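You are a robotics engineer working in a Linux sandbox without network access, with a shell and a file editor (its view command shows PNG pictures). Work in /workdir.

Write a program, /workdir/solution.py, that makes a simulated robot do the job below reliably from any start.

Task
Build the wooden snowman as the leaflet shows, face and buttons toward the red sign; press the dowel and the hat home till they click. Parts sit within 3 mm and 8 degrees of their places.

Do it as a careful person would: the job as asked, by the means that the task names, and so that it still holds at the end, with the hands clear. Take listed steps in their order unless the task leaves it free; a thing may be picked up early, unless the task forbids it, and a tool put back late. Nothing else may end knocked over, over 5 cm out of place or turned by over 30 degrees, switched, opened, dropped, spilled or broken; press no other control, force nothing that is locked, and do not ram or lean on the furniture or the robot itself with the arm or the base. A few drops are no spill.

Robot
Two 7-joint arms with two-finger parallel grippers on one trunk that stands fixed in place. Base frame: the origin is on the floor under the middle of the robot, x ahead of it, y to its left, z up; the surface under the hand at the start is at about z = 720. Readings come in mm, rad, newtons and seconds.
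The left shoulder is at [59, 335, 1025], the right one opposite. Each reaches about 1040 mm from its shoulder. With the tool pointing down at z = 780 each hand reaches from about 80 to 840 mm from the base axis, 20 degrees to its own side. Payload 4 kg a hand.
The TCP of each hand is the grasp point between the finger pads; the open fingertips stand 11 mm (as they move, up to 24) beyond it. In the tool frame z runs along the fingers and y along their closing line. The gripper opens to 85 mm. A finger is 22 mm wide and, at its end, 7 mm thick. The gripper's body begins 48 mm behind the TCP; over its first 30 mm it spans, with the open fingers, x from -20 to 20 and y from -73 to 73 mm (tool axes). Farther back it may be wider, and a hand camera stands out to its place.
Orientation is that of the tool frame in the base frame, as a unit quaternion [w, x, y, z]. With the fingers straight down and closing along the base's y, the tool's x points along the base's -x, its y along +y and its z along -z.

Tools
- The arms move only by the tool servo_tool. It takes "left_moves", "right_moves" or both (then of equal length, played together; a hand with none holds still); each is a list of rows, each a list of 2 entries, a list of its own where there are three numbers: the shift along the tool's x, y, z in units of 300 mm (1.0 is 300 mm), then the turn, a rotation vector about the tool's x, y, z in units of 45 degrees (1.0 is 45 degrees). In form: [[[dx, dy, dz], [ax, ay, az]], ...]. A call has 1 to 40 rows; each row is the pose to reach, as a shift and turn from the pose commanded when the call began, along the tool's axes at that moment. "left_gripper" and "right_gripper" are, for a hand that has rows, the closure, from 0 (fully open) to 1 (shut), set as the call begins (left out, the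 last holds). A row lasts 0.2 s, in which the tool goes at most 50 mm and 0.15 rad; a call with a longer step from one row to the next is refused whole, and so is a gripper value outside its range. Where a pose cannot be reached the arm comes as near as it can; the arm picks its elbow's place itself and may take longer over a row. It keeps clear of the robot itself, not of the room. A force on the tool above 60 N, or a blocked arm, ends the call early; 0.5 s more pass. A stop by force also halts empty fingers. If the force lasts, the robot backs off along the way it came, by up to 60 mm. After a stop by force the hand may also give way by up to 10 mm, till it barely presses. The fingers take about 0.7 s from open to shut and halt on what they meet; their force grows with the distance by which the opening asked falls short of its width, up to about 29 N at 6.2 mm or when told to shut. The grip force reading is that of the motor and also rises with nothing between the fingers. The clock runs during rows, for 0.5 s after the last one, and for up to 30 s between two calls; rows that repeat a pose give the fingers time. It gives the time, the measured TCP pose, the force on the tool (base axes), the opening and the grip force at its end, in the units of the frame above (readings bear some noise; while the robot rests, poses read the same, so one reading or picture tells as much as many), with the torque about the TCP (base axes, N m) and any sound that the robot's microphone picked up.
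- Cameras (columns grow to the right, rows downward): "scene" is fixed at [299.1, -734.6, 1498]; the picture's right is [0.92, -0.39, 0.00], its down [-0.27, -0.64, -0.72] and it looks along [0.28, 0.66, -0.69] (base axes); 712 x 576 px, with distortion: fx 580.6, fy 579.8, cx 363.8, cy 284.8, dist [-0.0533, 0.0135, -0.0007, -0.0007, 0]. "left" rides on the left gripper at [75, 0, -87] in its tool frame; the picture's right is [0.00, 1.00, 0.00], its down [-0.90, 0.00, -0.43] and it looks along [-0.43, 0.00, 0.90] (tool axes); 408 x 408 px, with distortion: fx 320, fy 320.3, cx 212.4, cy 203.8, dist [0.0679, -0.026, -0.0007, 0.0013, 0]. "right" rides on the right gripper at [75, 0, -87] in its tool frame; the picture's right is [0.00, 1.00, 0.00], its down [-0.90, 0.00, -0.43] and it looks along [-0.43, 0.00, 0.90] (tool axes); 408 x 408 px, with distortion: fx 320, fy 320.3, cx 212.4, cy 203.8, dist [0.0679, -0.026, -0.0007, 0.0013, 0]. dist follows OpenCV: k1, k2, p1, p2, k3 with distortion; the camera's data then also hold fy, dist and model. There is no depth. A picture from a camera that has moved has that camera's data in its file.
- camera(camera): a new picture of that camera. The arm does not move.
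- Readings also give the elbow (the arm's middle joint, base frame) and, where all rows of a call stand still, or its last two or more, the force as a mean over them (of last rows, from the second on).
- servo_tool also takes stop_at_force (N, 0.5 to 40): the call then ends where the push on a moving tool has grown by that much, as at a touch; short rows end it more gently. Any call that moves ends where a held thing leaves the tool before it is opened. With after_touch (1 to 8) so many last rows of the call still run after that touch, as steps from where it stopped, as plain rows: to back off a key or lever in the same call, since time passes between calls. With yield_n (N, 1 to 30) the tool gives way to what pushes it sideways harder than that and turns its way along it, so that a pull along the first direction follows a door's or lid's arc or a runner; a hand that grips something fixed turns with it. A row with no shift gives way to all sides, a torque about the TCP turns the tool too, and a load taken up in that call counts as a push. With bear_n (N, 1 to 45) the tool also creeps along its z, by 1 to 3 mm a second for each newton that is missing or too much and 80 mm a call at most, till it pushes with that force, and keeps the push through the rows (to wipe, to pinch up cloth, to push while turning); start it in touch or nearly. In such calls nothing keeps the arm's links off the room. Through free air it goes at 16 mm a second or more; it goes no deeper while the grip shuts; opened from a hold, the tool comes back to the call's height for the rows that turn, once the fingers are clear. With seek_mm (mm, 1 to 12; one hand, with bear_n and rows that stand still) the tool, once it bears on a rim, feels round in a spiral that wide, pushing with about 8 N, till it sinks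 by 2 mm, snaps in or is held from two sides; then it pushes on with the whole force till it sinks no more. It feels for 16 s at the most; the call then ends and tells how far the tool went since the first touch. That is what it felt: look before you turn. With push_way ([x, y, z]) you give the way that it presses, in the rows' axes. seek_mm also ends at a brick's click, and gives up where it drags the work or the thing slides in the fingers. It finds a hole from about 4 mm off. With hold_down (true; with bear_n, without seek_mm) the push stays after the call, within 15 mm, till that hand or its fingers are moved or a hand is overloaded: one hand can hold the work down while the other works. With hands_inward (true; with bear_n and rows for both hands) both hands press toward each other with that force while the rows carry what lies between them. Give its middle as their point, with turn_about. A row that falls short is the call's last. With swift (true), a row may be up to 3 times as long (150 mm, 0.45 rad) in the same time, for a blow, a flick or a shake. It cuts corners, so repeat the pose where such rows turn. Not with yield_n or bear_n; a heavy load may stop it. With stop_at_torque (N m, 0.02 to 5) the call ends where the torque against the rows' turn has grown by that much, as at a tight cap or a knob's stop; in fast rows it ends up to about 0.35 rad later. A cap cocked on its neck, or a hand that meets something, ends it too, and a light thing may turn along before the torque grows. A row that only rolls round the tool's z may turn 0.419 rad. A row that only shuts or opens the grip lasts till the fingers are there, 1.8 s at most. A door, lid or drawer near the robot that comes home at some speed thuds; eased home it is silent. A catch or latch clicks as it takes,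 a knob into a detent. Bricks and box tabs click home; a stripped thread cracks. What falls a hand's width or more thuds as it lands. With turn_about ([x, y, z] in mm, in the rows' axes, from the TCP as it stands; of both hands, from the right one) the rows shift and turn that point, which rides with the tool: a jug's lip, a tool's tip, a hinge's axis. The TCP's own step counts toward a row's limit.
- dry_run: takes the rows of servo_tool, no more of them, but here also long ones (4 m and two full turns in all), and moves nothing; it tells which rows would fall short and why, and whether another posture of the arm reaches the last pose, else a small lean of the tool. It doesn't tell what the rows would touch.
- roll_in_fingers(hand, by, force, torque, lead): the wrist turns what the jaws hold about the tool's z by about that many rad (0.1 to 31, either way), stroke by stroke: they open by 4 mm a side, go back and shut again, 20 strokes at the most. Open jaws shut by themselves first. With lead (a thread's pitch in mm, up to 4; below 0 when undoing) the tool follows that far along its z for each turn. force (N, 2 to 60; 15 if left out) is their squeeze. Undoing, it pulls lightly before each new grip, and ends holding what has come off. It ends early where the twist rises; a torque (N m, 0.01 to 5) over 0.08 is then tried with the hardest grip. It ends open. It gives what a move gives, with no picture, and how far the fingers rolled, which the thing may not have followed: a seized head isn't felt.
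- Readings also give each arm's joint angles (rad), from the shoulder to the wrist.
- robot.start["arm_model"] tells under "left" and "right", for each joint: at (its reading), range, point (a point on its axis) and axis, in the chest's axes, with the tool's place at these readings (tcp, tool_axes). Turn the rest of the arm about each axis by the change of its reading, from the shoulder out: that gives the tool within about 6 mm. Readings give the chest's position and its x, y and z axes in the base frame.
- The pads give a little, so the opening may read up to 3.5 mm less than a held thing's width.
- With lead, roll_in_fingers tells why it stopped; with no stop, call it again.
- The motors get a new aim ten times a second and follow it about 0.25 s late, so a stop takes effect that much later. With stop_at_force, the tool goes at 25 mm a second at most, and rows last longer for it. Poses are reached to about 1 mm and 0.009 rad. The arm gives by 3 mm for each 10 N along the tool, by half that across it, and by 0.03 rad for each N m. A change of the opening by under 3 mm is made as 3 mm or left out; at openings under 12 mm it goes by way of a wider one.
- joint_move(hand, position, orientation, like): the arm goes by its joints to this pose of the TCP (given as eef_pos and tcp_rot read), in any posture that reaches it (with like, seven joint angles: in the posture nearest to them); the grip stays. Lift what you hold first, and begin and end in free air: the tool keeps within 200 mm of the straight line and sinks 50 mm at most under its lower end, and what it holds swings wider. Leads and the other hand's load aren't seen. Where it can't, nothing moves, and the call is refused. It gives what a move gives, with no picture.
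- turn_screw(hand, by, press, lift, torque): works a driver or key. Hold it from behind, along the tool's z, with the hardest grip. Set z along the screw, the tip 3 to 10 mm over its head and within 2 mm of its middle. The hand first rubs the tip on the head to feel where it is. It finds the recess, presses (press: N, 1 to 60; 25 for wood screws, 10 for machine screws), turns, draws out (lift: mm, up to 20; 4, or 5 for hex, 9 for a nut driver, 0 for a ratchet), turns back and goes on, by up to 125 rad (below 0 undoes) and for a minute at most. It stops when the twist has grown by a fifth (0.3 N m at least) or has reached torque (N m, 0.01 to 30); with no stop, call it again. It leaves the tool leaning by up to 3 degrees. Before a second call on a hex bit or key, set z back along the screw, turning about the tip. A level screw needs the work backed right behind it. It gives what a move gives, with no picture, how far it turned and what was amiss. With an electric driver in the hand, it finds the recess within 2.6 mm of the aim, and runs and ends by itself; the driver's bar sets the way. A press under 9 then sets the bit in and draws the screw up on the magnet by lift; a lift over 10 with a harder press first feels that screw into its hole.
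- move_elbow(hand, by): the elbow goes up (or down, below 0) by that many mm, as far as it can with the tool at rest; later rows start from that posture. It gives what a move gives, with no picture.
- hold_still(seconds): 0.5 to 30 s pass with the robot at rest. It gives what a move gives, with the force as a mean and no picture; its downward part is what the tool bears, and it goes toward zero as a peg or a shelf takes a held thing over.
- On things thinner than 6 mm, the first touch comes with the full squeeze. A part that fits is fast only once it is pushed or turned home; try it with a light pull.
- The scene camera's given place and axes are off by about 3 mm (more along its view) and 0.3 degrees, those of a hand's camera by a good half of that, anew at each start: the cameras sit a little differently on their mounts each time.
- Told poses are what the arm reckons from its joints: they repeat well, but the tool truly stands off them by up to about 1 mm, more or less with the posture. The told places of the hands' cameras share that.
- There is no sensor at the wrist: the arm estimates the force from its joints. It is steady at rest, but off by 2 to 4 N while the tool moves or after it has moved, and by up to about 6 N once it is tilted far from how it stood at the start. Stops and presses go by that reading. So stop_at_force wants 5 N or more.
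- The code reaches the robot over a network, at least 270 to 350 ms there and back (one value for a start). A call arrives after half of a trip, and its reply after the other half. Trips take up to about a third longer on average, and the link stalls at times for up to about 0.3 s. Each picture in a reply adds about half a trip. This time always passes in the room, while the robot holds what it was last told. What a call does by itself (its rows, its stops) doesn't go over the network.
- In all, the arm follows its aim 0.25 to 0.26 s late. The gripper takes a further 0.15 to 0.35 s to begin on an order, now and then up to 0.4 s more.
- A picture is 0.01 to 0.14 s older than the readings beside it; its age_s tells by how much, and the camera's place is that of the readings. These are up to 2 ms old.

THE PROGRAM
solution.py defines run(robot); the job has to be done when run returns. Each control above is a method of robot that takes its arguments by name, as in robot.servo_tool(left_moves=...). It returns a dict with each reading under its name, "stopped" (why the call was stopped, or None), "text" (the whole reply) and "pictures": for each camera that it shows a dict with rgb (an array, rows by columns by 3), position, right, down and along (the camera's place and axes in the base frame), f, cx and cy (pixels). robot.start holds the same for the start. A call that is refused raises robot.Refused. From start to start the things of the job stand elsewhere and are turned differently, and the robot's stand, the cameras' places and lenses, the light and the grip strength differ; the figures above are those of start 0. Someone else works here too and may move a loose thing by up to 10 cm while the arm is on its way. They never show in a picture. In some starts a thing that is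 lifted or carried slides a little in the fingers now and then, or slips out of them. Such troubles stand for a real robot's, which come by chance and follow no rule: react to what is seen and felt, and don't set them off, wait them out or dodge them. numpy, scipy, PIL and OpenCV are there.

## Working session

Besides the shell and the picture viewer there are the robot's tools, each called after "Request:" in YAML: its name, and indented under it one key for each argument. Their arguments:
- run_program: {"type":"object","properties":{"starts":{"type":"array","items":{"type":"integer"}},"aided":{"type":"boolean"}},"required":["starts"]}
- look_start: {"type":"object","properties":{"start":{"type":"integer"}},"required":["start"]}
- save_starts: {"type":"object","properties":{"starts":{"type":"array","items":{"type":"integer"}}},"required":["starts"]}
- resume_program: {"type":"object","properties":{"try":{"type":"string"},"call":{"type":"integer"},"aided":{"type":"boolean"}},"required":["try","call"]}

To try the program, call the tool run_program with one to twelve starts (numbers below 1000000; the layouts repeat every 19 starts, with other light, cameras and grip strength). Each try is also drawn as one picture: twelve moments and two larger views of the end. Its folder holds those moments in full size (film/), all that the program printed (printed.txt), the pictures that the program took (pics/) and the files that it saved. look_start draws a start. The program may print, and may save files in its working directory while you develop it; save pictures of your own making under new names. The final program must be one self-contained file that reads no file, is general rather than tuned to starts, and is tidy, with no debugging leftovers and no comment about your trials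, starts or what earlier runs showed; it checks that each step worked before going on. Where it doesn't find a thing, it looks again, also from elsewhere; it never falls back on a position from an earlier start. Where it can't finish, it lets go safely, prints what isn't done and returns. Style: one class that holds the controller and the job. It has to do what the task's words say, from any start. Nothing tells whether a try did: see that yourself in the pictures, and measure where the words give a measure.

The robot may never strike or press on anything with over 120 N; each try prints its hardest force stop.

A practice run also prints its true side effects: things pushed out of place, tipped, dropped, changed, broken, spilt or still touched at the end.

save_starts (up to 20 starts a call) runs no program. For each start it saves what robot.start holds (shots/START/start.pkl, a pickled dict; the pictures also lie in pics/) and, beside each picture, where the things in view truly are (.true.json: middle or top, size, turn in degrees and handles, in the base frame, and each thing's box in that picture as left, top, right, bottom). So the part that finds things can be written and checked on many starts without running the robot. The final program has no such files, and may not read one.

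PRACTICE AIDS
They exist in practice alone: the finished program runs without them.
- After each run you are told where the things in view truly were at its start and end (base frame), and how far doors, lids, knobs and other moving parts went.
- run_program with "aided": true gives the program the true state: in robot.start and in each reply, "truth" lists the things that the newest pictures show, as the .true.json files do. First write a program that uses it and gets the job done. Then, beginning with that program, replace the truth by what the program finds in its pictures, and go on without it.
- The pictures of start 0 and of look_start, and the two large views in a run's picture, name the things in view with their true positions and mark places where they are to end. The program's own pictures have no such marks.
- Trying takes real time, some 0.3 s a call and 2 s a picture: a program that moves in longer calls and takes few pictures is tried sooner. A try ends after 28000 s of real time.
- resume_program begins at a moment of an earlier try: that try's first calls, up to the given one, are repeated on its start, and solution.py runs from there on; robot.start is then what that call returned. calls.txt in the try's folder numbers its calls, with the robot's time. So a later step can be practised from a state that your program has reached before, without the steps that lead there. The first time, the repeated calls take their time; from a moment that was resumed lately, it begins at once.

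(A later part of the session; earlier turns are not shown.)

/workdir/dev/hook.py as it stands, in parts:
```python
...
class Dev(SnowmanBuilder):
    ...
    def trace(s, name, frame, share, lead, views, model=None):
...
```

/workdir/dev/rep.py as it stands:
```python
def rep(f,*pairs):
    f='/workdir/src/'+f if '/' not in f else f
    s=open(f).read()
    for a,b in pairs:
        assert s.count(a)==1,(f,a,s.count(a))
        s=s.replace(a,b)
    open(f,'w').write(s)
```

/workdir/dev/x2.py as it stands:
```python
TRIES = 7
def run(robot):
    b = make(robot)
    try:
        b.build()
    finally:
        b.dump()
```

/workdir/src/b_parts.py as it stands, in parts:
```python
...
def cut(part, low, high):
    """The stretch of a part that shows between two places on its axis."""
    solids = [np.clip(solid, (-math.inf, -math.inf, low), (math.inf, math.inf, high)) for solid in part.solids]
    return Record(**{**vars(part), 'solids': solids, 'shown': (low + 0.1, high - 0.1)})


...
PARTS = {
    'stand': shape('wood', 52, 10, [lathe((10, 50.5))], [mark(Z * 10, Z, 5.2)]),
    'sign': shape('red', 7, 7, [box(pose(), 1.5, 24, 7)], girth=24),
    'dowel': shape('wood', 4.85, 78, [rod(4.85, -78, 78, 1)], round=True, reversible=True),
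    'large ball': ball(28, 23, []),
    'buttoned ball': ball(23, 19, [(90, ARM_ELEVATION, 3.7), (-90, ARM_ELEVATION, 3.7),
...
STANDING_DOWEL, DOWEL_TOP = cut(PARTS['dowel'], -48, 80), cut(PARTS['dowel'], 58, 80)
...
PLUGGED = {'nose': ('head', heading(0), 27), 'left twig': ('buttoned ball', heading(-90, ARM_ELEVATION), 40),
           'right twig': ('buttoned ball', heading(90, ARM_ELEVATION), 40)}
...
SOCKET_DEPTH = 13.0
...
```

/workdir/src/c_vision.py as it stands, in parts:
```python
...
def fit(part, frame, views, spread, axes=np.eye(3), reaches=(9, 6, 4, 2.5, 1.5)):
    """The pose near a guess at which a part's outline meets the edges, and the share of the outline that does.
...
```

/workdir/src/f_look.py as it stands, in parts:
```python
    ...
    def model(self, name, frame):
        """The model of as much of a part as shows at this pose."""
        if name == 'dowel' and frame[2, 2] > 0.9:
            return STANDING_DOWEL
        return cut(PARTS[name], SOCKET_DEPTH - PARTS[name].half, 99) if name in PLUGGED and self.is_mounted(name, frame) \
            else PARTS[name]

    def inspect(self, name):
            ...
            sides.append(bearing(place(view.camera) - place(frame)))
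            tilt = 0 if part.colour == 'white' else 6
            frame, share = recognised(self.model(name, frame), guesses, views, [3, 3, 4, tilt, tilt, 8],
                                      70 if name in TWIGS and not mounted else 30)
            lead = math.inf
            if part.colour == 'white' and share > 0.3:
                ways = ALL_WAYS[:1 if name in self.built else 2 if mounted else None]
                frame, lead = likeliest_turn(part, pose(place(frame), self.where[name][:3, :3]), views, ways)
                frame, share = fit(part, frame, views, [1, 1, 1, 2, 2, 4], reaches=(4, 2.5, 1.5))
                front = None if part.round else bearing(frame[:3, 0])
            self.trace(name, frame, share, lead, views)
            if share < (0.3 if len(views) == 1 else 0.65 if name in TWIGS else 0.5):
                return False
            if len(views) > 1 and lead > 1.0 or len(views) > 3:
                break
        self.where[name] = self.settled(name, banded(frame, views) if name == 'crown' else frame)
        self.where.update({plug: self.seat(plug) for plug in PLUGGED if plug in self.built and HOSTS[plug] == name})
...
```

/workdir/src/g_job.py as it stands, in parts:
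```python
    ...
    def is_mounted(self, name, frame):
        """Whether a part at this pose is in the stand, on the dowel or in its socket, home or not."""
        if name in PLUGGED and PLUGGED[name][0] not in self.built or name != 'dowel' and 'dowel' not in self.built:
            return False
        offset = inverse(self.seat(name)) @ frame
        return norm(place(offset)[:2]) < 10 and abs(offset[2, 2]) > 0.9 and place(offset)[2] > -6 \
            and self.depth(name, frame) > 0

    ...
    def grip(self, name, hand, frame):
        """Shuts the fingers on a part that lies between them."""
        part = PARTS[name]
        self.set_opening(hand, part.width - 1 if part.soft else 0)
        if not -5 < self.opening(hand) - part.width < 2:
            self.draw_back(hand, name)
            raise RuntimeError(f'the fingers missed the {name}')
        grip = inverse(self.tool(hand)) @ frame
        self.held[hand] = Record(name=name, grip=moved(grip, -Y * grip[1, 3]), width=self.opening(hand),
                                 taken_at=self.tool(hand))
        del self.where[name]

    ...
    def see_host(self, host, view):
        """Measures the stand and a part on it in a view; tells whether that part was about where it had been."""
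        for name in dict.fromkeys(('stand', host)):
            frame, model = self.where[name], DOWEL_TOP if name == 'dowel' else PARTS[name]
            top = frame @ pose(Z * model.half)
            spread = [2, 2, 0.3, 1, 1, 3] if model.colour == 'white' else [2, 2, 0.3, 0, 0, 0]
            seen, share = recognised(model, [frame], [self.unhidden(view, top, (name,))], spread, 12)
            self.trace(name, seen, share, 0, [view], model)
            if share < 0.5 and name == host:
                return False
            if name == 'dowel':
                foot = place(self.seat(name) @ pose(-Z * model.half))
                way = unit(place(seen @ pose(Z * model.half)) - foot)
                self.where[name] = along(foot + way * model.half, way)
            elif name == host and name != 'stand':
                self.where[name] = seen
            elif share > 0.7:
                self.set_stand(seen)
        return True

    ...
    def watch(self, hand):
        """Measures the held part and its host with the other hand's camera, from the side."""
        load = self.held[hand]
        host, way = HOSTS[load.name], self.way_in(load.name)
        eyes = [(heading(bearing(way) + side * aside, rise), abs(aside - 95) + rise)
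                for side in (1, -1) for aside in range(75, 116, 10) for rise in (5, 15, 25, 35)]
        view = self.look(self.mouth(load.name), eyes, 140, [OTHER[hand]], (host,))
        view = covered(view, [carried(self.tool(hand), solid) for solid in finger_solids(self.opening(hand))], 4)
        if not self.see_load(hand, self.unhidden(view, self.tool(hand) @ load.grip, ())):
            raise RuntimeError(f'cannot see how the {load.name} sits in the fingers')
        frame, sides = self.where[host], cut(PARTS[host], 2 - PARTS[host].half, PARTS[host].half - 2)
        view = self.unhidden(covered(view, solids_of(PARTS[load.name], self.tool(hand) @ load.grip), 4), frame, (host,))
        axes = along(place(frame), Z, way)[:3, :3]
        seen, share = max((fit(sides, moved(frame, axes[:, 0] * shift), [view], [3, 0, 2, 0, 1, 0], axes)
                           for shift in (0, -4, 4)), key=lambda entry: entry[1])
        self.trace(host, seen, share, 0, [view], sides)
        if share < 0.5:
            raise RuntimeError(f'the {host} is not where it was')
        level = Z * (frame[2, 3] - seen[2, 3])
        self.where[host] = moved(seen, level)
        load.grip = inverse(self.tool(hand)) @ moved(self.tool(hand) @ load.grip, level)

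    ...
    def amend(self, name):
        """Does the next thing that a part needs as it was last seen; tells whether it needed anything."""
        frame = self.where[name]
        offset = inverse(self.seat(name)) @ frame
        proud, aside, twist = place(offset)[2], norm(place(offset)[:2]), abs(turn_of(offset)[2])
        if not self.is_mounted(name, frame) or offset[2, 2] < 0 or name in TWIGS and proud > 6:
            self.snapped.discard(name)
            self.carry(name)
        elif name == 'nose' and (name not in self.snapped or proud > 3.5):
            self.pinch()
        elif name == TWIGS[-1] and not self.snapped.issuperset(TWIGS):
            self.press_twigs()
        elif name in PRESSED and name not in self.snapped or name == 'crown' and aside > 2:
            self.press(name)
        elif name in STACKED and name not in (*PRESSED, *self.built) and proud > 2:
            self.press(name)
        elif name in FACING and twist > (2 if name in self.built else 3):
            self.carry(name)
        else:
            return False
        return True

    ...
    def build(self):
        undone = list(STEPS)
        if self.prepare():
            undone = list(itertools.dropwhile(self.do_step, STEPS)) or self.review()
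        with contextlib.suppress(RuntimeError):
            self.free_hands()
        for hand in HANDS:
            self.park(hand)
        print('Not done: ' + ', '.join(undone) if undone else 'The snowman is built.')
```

View /workdir/runs/040_start34/film.png

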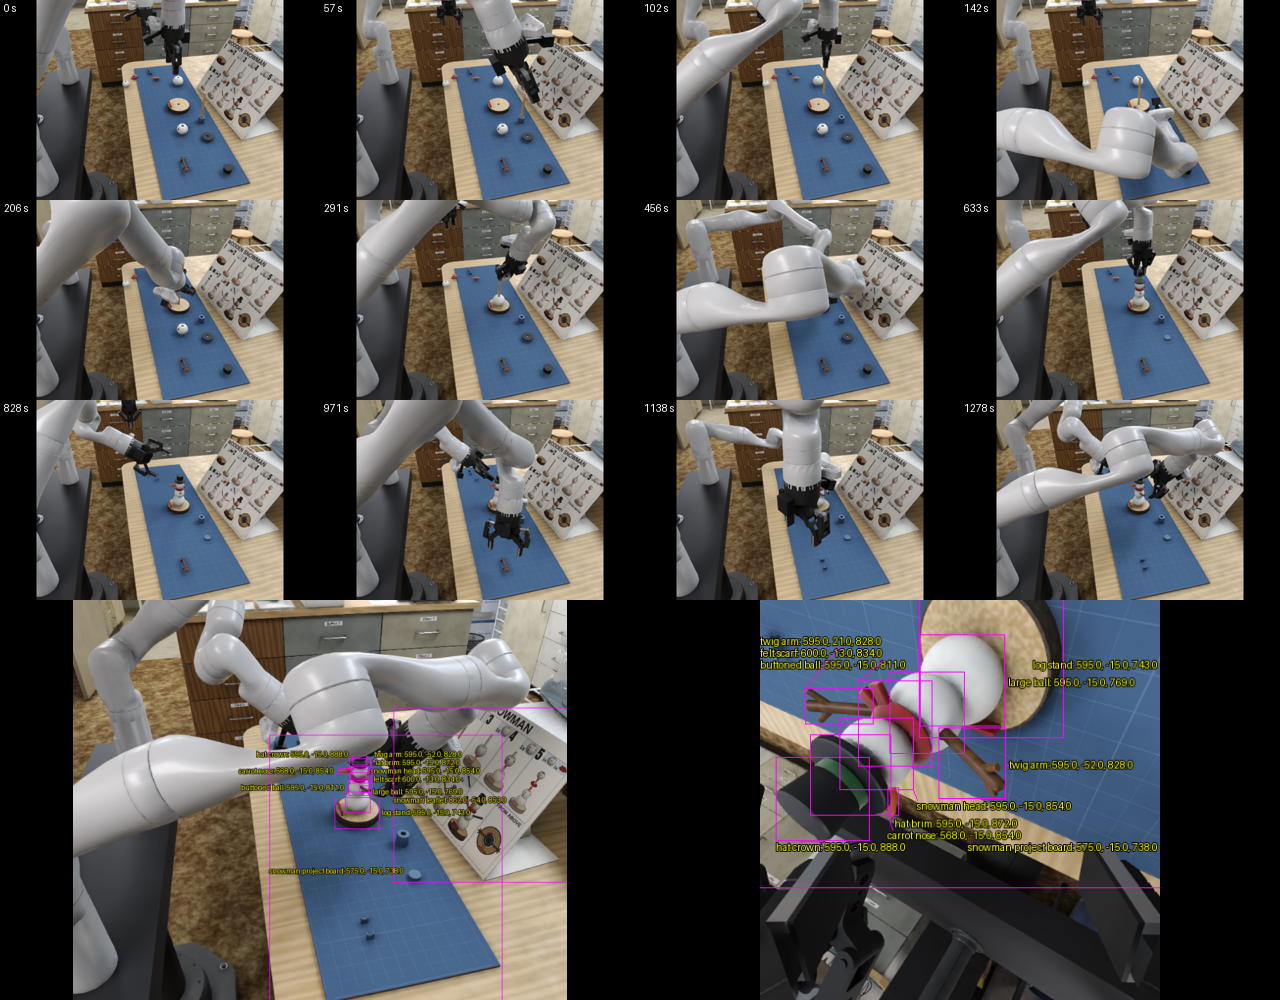

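```bash
cd /workdir && python - <<'E'
exec(open('dev/rep.py').read())
rep('f_look.py',
("""        if name == 'dowel' and frame[2, 2] > 0.9:
            return STANDING_DOWEL
        return cut(PARTS[name], SOCKET_DEPTH - PARTS[name].half, 99) if name in PLUGGED and self.is_mounted(name, frame) \\
            else PARTS[name]
""","""        part = PARTS[name]
        if name == 'dowel' and frame[2, 2] > 0.9:
            return STANDING_DOWEL
        if name in PLUGGED and self.is_mounted(name, frame):
            return cut(part, SOCKET_DEPTH - part.half, 99)
        return cut(part, 2 - part.half, part.half - 2) if part.colour == 'white' and name in self.built else part
"""),
("frame, share = fit(part, frame, views, [1, 1, 1, 2, 2, 4], reaches=(4, 2.5, 1.5))",
"frame, share = fit(self.model(name, frame), frame, views, [1, 1, 1, 2, 2, 4], reaches=(4, 2.5, 1.5))"))
rep('g_job.py',
("frame, sides = self.where[host], cut(PARTS[host], 2 - PARTS[host].half, PARTS[host].half - 2)","frame, sides = self.where[host], self.model(host, self.where[host])"),
("frame, model = self.where[name], DOWEL_TOP if name == 'dowel' else PARTS[name]","frame = self.where[name]\n            model = DOWEL_TOP if name == 'dowel' else self.model(name, frame)"))
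E
cat > dev/sum.sh <<'E'
#!/bin/bash
# sum.sh run : troubles, plans per step and pushes for each start
for d in /workdir/runs/$(printf %03d $1)_start*; do s=${d##*start}; echo "== $s (layout $((s%19)))  $(tail -1 $d/trace.txt | cut -c1-60)"
/workdir/dev/tr.sh $1 $s | grep "pushed" | awk '{printf "%s:%s ", substr($4,1,2), $(NF-2)}'; echo
/workdir/dev/tr.sh $1 $s | grep "PLAN" | awk '{printf "%s ", substr($4,1,4)}'; echo
/workdir/dev/tr.sh $1 $s | grep ">>\|thud\|stopped" | grep -v "snowman is built" | cut -c1-120; done
E
chmod +x dev/sum.sh; dev/build.sh dev/x2.py
```

```text
1880 solution.py
```

Request:
run_program:
  starts: [21,23,25,26,28,29,30,31,32,33,35,36]
  aided: true

```text
start 21: the program ran to its end; ended at 1199 s after 562 calls; force stops 0; side effects: none; picture: runs/041_start21/film.png
truly, at the start (base frame, mm): large ball middle [616.0, 63.0, 749.0], turned 120.0 degrees; buttoned ball middle [468.0, -334.0, 745.0], turned -176.0 degrees; felt scarf middle [613.0, 285.0, 730.0], turned -152.0 degrees; snowman head middle [432.0, -205.0, 742.0], turned -155.0 degrees; hat brim middle [655.0, -285.0, 737.0], turned -90.0 degrees; carrot nose middle [535.0, 205.0, 742.0], turned 180.0 degrees; twig arm middle [515.0, 297.0, 742.0], turned 90.0 degrees; twig arm middle [525.0, -397.0, 742.0], turned -90.0 degrees; long dowel middle [665.0, -185.0, 804.0], turned 180.0 degrees; hat crown middle [612.0, -413.0, 739.0], turned -43.0 degrees; log stand middle [595.0, -65.0, 743.0], turned -90.0 degrees; snowman project board middle [575.0, -65.0, 738.0], turned -90.0 degrees; snowman leaflet middle [856.0, -39.0, 853.0], turned -93.0 degrees
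truly, at the end (base frame, mm): large ball middle [595.0, -64.0, 769.0], turned -179.0 degrees; buttoned ball middle [595.0, -65.0, 811.0], turned -90.0 degrees; felt scarf middle [600.0, -62.0, 834.0], turned -90.0 degrees; snowman head middle [595.0, -64.0, 854.0], turned -90.0 degrees; hat brim middle [594.0, -64.0, 872.0], turned 119.0 degrees; carrot nose middle [567.0, -65.0, 854.0], turned -180.0 degrees; twig arm middle [595.0, -28.0, 828.0], turned 90.0 degrees; twig arm middle [595.0, -101.0, 828.0], turned -90.0 degrees; hat crown middle [595.0, -64.0, 888.0], turned 136.0 degrees
The snowman is built.

start 23: the program ran to its end; ended at 1270 s after 578 calls; force stops 0; side effects: none; picture: runs/041_start23/film.png
truly, at the start (base frame, mm): large ball middle [672.0, 28.0, 749.0], turned -103.0 degrees; buttoned ball middle [510.0, -269.0, 745.0], turned -10.0 degrees; felt scarf middle [516.0, 296.0, 730.0], turned -15.0 degrees; snowman head middle [509.0, 119.0, 742.0], turned 33.0 degrees; hat brim middle [705.0, -335.0, 737.0], turned -90.0 degrees; carrot nose middle [585.0, 155.0, 742.0], turned 180.0 degrees; twig arm middle [565.0, 247.0, 742.0], turned 90.0 degrees; twig arm middle [575.0, -447.0, 742.0], turned -90.0 degrees; long dowel middle [715.0, -235.0, 804.0], turned -180.0 degrees; hat crown middle [688.0, -450.0, 739.0], turned -171.0 degrees; log stand middle [645.0, -115.0, 743.0], turned -90.0 degrees; snowman project board middle [625.0, -115.0, 738.0], turned -90.0 degrees; snowman leaflet middle [905.0, -52.0, 853.0], turned -92.0 degrees
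truly, at the end (base frame, mm): large ball middle [644.0, -115.0, 769.0], turned -43.0 degrees; buttoned ball middle [644.0, -114.0, 811.0], turned -90.0 degrees; felt scarf middle [649.0, -112.0, 834.0], turned -90.0 degrees; snowman head middle [644.0, -114.0, 854.0], turned -90.0 degrees; hat brim middle [644.0, -115.0, 872.0], turned -26.0 degrees; carrot nose middle [616.0, -114.0, 854.0], turned -180.0 degrees; twig arm middle [644.0, -78.0, 828.0], turned 90.0 degrees; twig arm middle [644.0, -151.0, 828.0], turned -91.0 degrees; hat crown middle [644.0, -115.0, 888.0], turned -111.0 degrees
scarf: the fingers missed the scarf
The snowman is built.

start 25: the program ran to its end; ended at 1621 s after 748 calls; force stops 0; side effects: none; picture: runs/041_start25/film.png
truly, at the start (base frame, mm): large ball middle [702.0, 187.0, 749.0], turned -85.0 degrees; buttoned ball middle [448.0, -333.0, 745.0], turned -81.0 degrees; felt scarf middle [460.0, 438.0, 730.0], turned -95.0 degrees; snowman head middle [490.0, 221.0, 742.0], turned 102.0 degrees; hat brim middle [655.0, -185.0, 737.0], turned -90.0 degrees; carrot nose middle [535.0, 305.0, 742.0], turned 180.0 degrees; twig arm middle [515.0, 397.0, 742.0], turned 90.0 degrees; twig arm middle [525.0, -297.0, 742.0], turned -90.0 degrees; long dowel middle [665.0, -85.0, 804.0], turned 180.0 degrees; hat crown middle [618.0, -346.0, 739.0], turned -45.0 degrees; log stand middle [595.0, 35.0, 743.0], turned -90.0 degrees; snowman project board middle [575.0, 35.0, 738.0], turned -90.0 degrees
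truly, at the end (base frame, mm): large ball middle [597.0, 35.0, 769.0], turned -85.0 degrees; buttoned ball middle [597.0, 34.0, 811.0], turned -88.0 degrees; felt scarf middle [602.0, 36.0, 834.0], turned -104.0 degrees; snowman head middle [597.0, 35.0, 854.0], turned -90.0 degrees; hat brim middle [597.0, 35.0, 872.0], turned 146.0 degrees; carrot nose middle [569.0, 35.0, 854.0], turned 179.0 degrees; twig arm middle [596.0, 71.0, 828.0], turned 92.0 degrees; twig arm middle [599.0, -3.0, 828.0], turned -88.0 degrees; hat crown middle [597.0, 35.0, 888.0], turned -164.0 degrees
The snowman is built.

start 26: the program ran to its end; ended at 1410 s after 656 calls; force stops 0; side effects: none; picture: runs/041_start26/film.png
truly, at the start (base frame, mm): large ball middle [696.0, 105.0, 749.0], turned 43.0 degrees; buttoned ball middle [496.0, -204.0, 745.0], turned 94.0 degrees; felt scarf middle [494.0, 243.0, 730.0], turned -62.0 degrees; snowman head middle [507.0, 94.0, 742.0], turned 75.0 degrees; hat brim middle [655.0, -235.0, 737.0], turned -90.0 degrees; carrot nose middle [535.0, 255.0, 742.0], turned 180.0 degrees; twig arm middle [515.0, 347.0, 742.0], turned 90.0 degrees; twig arm middle [525.0, -347.0, 742.0], turned -90.0 degrees; long dowel middle [665.0, -135.0, 804.0], turned 180.0 degrees; hat crown middle [583.0, -358.0, 739.0], turned -100.0 degrees; log stand middle [595.0, -15.0, 743.0], turned -90.0 degrees; snowman project board middle [575.0, -15.0, 738.0], turned -90.0 degrees; snowman leaflet middle [861.0, -5.0, 853.0], turned -86.0 degrees
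truly, at the end (base frame, mm): large ball middle [599.0, -18.0, 769.0], turned 134.0 degrees; buttoned ball middle [598.0, -19.0, 811.0], turned -102.0 degrees; felt scarf middle [603.0, -17.0, 834.0], turned -102.0 degrees; snowman head middle [598.0, -19.0, 854.0], turned -147.0 degrees; hat brim middle [598.0, -19.0, 872.0], turned -22.0 degrees; carrot nose middle [500.0, -180.0, 731.0], turned -85.0 degrees; twig arm middle [515.0, 347.0, 742.0], turned 90.0 degrees; twig arm middle [525.0, -347.0, 742.0], turned -90.0 degrees; hat crown middle [597.0, -19.0, 888.0], turned 50.0 degrees
   REFUSED joint_move it found no way there; nothing moved
nose: cannot see the head
nose: cannot see the head
nose: cannot see the head
nose: cannot see the head
nose: cannot see the head
Not done: nose, left twig, right twig

start 28: the program ran to its end; ended at 1212 s after 556 calls; force stops 0; side effects: none; picture: runs/041_start28/film.png
truly, at the start (base frame, mm): large ball middle [695.0, -111.0, 749.0], turned -166.0 degrees; buttoned ball middle [433.0, -198.0, 745.0], turned -52.0 degrees; felt scarf middle [645.0, 294.0, 730.0], turned 123.0 degrees; snowman head middle [525.0, 51.0, 742.0], turned -54.0 degrees; hat brim middle [655.0, -285.0, 737.0], turned -90.0 degrees; carrot nose middle [535.0, 205.0, 742.0], turned 180.0 degrees; twig arm middle [515.0, 297.0, 742.0], turned 90.0 degrees; twig arm middle [525.0, -397.0, 742.0], turned -90.0 degrees; long dowel middle [665.0, -185.0, 804.0], turned -180.0 degrees; hat crown middle [639.0, -431.0, 739.0], turned 27.0 degrees; log stand middle [595.0, -65.0, 743.0], turned -90.0 degrees; snowman project board middle [575.0, -65.0, 738.0], turned -90.0 degrees; snowman leaflet middle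 [859.0, -135.0, 853.0], turned -92.0 degrees
truly, at the end (base frame, mm): large ball middle [597.0, -65.0, 769.0], turned -78.0 degrees; buttoned ball middle [596.0, -65.0, 811.0], turned -90.0 degrees; felt scarf middle [601.0, -63.0, 834.0], turned -90.0 degrees; snowman head middle [596.0, -65.0, 854.0], turned -90.0 degrees; hat brim middle [596.0, -65.0, 872.0], turned -180.0 degrees; carrot nose middle [569.0, -65.0, 854.0], turned 180.0 degrees; twig arm middle [596.0, -28.0, 828.0], turned 90.0 degrees; twig arm middle [596.0, -102.0, 828.0], turned -91.0 degrees; hat crown middle [596.0, -65.0, 888.0], turned 56.0 degrees
The snowman is built.

start 29: the program ran to its end; ended at 1067 s after 448 calls; force stops 0; side effects: none; picture: runs/041_start29/film.png
truly, at the start (base frame, mm): large ball middle [671.0, 57.0, 749.0], turned -143.0 degrees; buttoned ball middle [499.0, 37.0, 745.0], turned 97.0 degrees; felt scarf middle [684.0, 268.0, 730.0], turned -136.0 degrees; snowman head middle [522.0, 115.0, 742.0], turned 112.0 degrees; hat brim middle [705.0, -285.0, 737.0], turned -90.0 degrees; carrot nose middle [585.0, 205.0, 742.0], turned 180.0 degrees; twig arm middle [565.0, 297.0, 742.0], turned 90.0 degrees; twig arm middle [575.0, -397.0, 742.0], turned -90.0 degrees; long dowel middle [715.0, -185.0, 804.0], turned 180.0 degrees; hat crown middle [715.0, -461.0, 739.0], turned -67.0 degrees; log stand middle [645.0, -65.0, 743.0], turned -90.0 degrees; snowman project board middle [625.0, -65.0, 738.0], turned -90.0 degrees
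truly, at the end (base frame, mm): large ball middle [641.0, -68.0, 769.0], turned -56.0 degrees; buttoned ball middle [642.0, -69.0, 811.0], turned -96.0 degrees; felt scarf middle [653.0, -68.0, 855.0], turned -52.0 degrees; snowman head middle [522.0, 115.0, 742.0], turned 112.0 degrees; hat brim middle [705.0, -285.0, 737.0], turned -90.0 degrees; carrot nose middle [585.0, 205.0, 742.0], turned 180.0 degrees; twig arm middle [565.0, 297.0, 742.0], turned 90.0 degrees; twig arm middle [575.0, -397.0, 742.0], turned -90.0 degrees; long dowel middle [642.0, -69.0, 810.0], turned 114.0 degrees; hat crown middle [715.0, -461.0, 739.0], turned -67.0 degrees
   REFUSED joint_move it found no way there; nothing moved
scarf: cannot see the scarf
scarf: cannot see the scarf
scarf: cannot see the scarf
scarf: cannot see the scarf
scarf: cannot see the scarf
scarf: cannot see the scarf
Not done: scarf, head, brim, crown, nose, left twig, right twig

start 30: the program ran to its end; ended at 1431 s after 659 calls; force stops 0; side effects: none; picture: runs/041_start30/film.png
truly, at the start (base frame, mm): large ball middle [782.0, 270.0, 743.0], turned 124.0 degrees; buttoned ball middle [448.0, -374.0, 745.0], turned 144.0 degrees; felt scarf middle [472.0, 290.0, 730.0], turned 123.0 degrees; snowman head middle [368.0, 158.0, 736.0], turned -81.0 degrees; hat brim middle [655.0, -285.0, 737.0], turned -90.0 degrees; carrot nose middle [535.0, 205.0, 742.0], turned 180.0 degrees; twig arm middle [515.0, 297.0, 742.0], turned 90.0 degrees; twig arm middle [525.0, -397.0, 742.0], turned -90.0 degrees; long dowel middle [665.0, -185.0, 804.0], turned 180.0 degrees; hat crown middle [593.0, -370.0, 739.0], turned -24.0 degrees; log stand middle [595.0, -65.0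, 743.0], turned -90.0 degrees; snowman project board middle [575.0, -65.0, 738.0], turned -90.0 degrees
truly, at the end (base frame, mm): large ball middle [597.0, -64.0, 769.0], turned -175.0 degrees; buttoned ball middle [596.0, -64.0, 811.0], turned -91.0 degrees; felt scarf middle [601.0, -62.0, 834.0], turned -91.0 degrees; snowman head middle [597.0, -65.0, 854.0], turned -91.0 degrees; hat brim middle [596.0, -65.0, 872.0], turned -61.0 degrees; carrot nose middle [569.0, -64.0, 854.0], turned 179.0 degrees; twig arm middle [597.0, -28.0, 828.0], turned 89.0 degrees; twig arm middle [596.0, -101.0, 827.0], turned -91.0 degrees; hat crown middle [596.0, -66.0, 888.0], turned 155.0 degrees
   REFUSED joint_move it found no way there; nothing moved
nose: there is no free way to the nose
   REFUSED joint_move it found no way there; nothing moved
   REFUSED joint_move it found no way there; nothing moved
   REFUSED joint_move it found no way there; nothing moved
The snowman is built.

start 31: the program ran to its end; ended at 1130 s after 521 calls; force stops 0; side effects: none; picture: runs/041_start31/film.png
truly, at the start (base frame, mm): large ball middle [620.0, 38.0, 749.0], turned 47.0 degrees; buttoned ball middle [472.0, -452.0, 745.0], turned 18.0 degrees; felt scarf middle [455.0, 219.0, 730.0], turned 145.0 degrees; snowman head middle [509.0, 18.0, 742.0], turned 30.0 degrees; hat brim middle [655.0, -335.0, 737.0], turned -90.0 degrees; carrot nose middle [535.0, 155.0, 742.0], turned 180.0 degrees; twig arm middle [515.0, 247.0, 742.0], turned 90.0 degrees; twig arm middle [525.0, -447.0, 742.0], turned -90.0 degrees; long dowel middle [665.0, -235.0, 804.0], turned 180.0 degrees; hat crown middle [628.0, -447.0, 739.0], turned 52.0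 degrees; log stand middle [595.0, -115.0, 743.0], turned -90.0 degrees; snowman project board middle [575.0, -115.0, 738.0], turned -90.0 degrees; snowman leaflet middle [864.0, -157.0, 853.0], turned -89.0 degrees
truly, at the end (base frame, mm): large ball middle [593.0, -115.0, 769.0], turned 17.0 degrees; buttoned ball middle [594.0, -115.0, 811.0], turned -92.0 degrees; felt scarf middle [598.0, -112.0, 834.0], turned -92.0 degrees; snowman head middle [595.0, -114.0, 854.0], turned -92.0 degrees; hat brim middle [594.0, -115.0, 872.0], turned 28.0 degrees; carrot nose middle [567.0, -113.0, 854.0], turned 177.0 degrees; twig arm middle [515.0, 247.0, 742.0], turned 90.0 degrees; twig arm middle [525.0, -447.0, 742.0], turned -90.0 degrees; hat crown middle [594.0, -115.0, 888.0], turned -9.0 degrees; log stand middle [594.0, -115.0, 743.0], turned -90.0 degrees; snowman project board middle [575.0, -115.0, 738.0], turned -90.0 degrees
nose: no hand can get there
nose: no hand can get there
nose: no hand can get there
nose: no hand can get there
Not done: nose, left twig, right twig

start 32: the program ran to its end; ended at 1402 s after 632 calls; force stops 0; side effects: none; picture: runs/041_start32/film.png
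truly, at the start (base frame, mm): large ball middle [687.0, 76.0, 749.0], turned -77.0 degrees; buttoned ball middle [536.0, 1.0, 745.0], turned 81.0 degrees; felt scarf middle [603.0, 317.0, 730.0], turned -165.0 degrees; snowman head middle [605.0, -3.0, 742.0], turned 79.0 degrees; hat brim middle [705.0, -335.0, 737.0], turned -90.0 degrees; carrot nose middle [585.0, 155.0, 742.0], turned 180.0 degrees; twig arm middle [565.0, 247.0, 742.0], turned 90.0 degrees; twig arm middle [575.0, -447.0, 742.0], turned -90.0 degrees; long dowel middle [715.0, -235.0, 804.0], turned 180.0 degrees; hat crown middle [615.0, -447.0, 739.0], turned 174.0 degrees; log stand middle [645.0, -115.0, 743.0], turned -90.0 degrees; snowman project board middle [625.0, -115.0, 738.0], turned -90.0 degrees
truly, at the end (base frame, mm): large ball middle [643.0, -115.0, 769.0], turned 11.0 degrees; buttoned ball middle [643.0, -115.0, 811.0], turned -92.0 degrees; felt scarf middle [648.0, -113.0, 834.0], turned -92.0 degrees; snowman head middle [643.0, -115.0, 854.0], turned -92.0 degrees; hat brim middle [643.0, -115.0, 872.0], turned 87.0 degrees; carrot nose middle [615.0, -114.0, 855.0], turned 177.0 degrees; twig arm middle [644.0, -79.0, 828.0], turned 88.0 degrees; twig arm middle [641.0, -152.0, 828.0], turned -92.0 degrees; hat crown middle [643.0, -115.0, 888.0], turned -35.0 degrees
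   REFUSED joint_move it found no way there; nothing moved
   REFUSED joint_move it found no way there; nothing moved
   REFUSED joint_move it found no way there; nothing moved
nose: the fingers missed the nose
   REFUSED joint_move it found no way there; nothing moved
   REFUSED joint_move it found no way there; nothing moved
The snowman is built.

start 33: the program ran to its end; ended at 474 s after 221 calls; force stops 0; side effects: snow scarf is still touched; picture: runs/041_start33/film.png
truly, at the start (base frame, mm): large ball middle [666.0, 128.0, 749.0], turned 78.0 degrees; buttoned ball middle [595.0, -299.0, 745.0], turned 8.0 degrees; felt scarf middle [513.0, 346.0, 730.0], turned -103.0 degrees; snowman head middle [637.0, 40.0, 742.0], turned -105.0 degrees; hat brim middle [705.0, -285.0, 737.0], turned -90.0 degrees; carrot nose middle [585.0, 205.0, 742.0], turned 180.0 degrees; twig arm middle [565.0, 297.0, 742.0], turned 90.0 degrees; twig arm middle [575.0, -397.0, 742.0], turned -90.0 degrees; long dowel middle [715.0, -185.0, 804.0], turned -180.0 degrees; hat crown middle [677.0, -346.0, 739.0], turned -74.0 degrees; log stand middle [645.0, -65.0, 743.0], turned -90.0 degrees; snowman project board middle [625.0, -65.0, 738.0], turned -90.0 degrees
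truly, at the end (base frame, mm): large ball middle [645.0, -65.0, 769.0], turned 137.0 degrees; buttoned ball middle [646.0, -65.0, 811.0], turned -90.0 degrees; felt scarf middle [735.0, -35.0, 755.0], turned -139.0 degrees; snowman head middle [637.0, 40.0, 742.0], turned -105.0 degrees; hat brim middle [705.0, -285.0, 737.0], turned -90.0 degrees; carrot nose middle [585.0, 205.0, 742.0], turned -180.0 degrees; twig arm middle [565.0, 297.0, 742.0], turned 90.0 degrees; twig arm middle [575.0, -397.0, 742.0], turned -90.0 degrees; long dowel middle [646.0, -65.0, 810.0], turned 90.0 degrees; hat crown middle [677.0, -346.0, 739.0], turned -74.0 degrees; log stand middle [646.0, -65.0, 743.0], turned -90.0 degrees; snowman project board middle [625.0, -65.0, 738.0], turned -90.0 degrees; snowman leaflet middle [917.0, -9.0, 853.0], turned -97.0 degrees
scarf: there is no free way to the snowman with the scarf
scarf: there is no free way to a free place on the board
scarf: there is no free way to a free place on the board
scarf: there is no free way to a free place on the board
scarf: there is no free way to a free place on the board
scarf: there is no free way to a free place on the board
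Not done: scarf, head, brim, crown, nose, left twig, right twig

start 35: the program ran to its end; ended at 1157 s after 518 calls; force stops 0; side effects: none; picture: runs/041_start35/film.png
truly, at the start (base frame, mm): large ball middle [697.0, 123.0, 749.0], turned -78.0 degrees; buttoned ball middle [440.0, -86.0, 745.0], turned -94.0 degrees; felt scarf middle [422.0, 218.0, 729.0], turned 101.0 degrees; snowman head middle [496.0, 18.0, 742.0], turned -93.0 degrees; hat brim middle [655.0, -335.0, 737.0], turned -90.0 degrees; carrot nose middle [535.0, 155.0, 742.0], turned 180.0 degrees; twig arm middle [515.0, 247.0, 742.0], turned 90.0 degrees; twig arm middle [525.0, -447.0, 742.0], turned -90.0 degrees; long dowel middle [665.0, -235.0, 804.0], turned 180.0 degrees; hat crown middle [590.0, -388.0, 739.0], turned -54.0 degrees; log stand middle [595.0, -115.0, 743.0], turned -90.0 degrees; snowman project board middle [575.0, -115.0, 738.0], turned -90.0 degrees
truly, at the end (base frame, mm): large ball middle [596.0, -114.0, 769.0], turned 11.0 degrees; buttoned ball middle [596.0, -114.0, 811.0], turned -90.0 degrees; felt scarf middle [601.0, -111.0, 834.0], turned -90.0 degrees; snowman head middle [597.0, -113.0, 854.0], turned -89.0 degrees; hat brim middle [597.0, -113.0, 872.0], turned 132.0 degrees; carrot nose middle [500.0, -241.0, 731.0], turned 143.0 degrees; twig arm middle [515.0, 247.0, 742.0], turned 90.0 degrees; twig arm middle [525.0, -447.0, 742.0], turned -90.0 degrees; hat crown middle [596.0, -113.0, 889.0], turned 34.0 degrees; snowman project board middle [575.0, -115.0, 738.0], turned -90.0 degrees; log stand middle [596.0, -114.0, 743.0], turned -91.0 degrees
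   REFUSED joint_move it found no way there; nothing moved
nose: the nose slipped out of the fingers
nose: no hand can get there
nose: no hand can get there
nose: no hand can get there
nose: no hand can get there
nose: no hand can get there
Not done: nose, left twig, right twig

start 36: the program ran to its end; ended at 1280 s after 598 calls; force stops 0; side effects: none; picture: runs/041_start36/film.png
truly, at the start (base frame, mm): large ball middle [702.0, -72.0, 749.0], turned -114.0 degrees; buttoned ball middle [462.0, -367.0, 745.0], turned 74.0 degrees; felt scarf middle [697.0, 199.0, 730.0], turned 97.0 degrees; snowman head middle [543.0, 133.0, 742.0], turned 84.0 degrees; hat brim middle [655.0, -285.0, 737.0], turned -90.0 degrees; carrot nose middle [535.0, 205.0, 742.0], turned 180.0 degrees; twig arm middle [515.0, 297.0, 742.0], turned 90.0 degrees; twig arm middle [525.0, -397.0, 742.0], turned -90.0 degrees; long dowel middle [665.0, -185.0, 804.0], turned 180.0 degrees; hat crown middle [617.0, -349.0, 739.0], turned -146.0 degrees; log stand middle [595.0, -65.0, 743.0], turned -90.0 degrees; snowman project board middle [575.0, -65.0, 738.0], turned -90.0 degrees; snowman leaflet middle [857.0, -70.0, 853.0], turned -88.0 degrees
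truly, at the end (base frame, mm): large ball middle [595.0, -66.0, 769.0], turned -24.0 degrees; buttoned ball middle [596.0, -66.0, 811.0], turned -90.0 degrees; felt scarf middle [600.0, -63.0, 834.0], turned -90.0 degrees; snowman head middle [596.0, -66.0, 854.0], turned -90.0 degrees; hat brim middle [596.0, -66.0, 872.0], turned -59.0 degrees; carrot nose middle [569.0, -66.0, 854.0], turned 180.0 degrees; twig arm middle [596.0, -29.0, 828.0], turned 90.0 degrees; twig arm middle [596.0, -103.0, 828.0], turned -89.0 degrees; hat crown middle [596.0, -66.0, 888.0], turned 65.0 degrees
The snowman is built.
```

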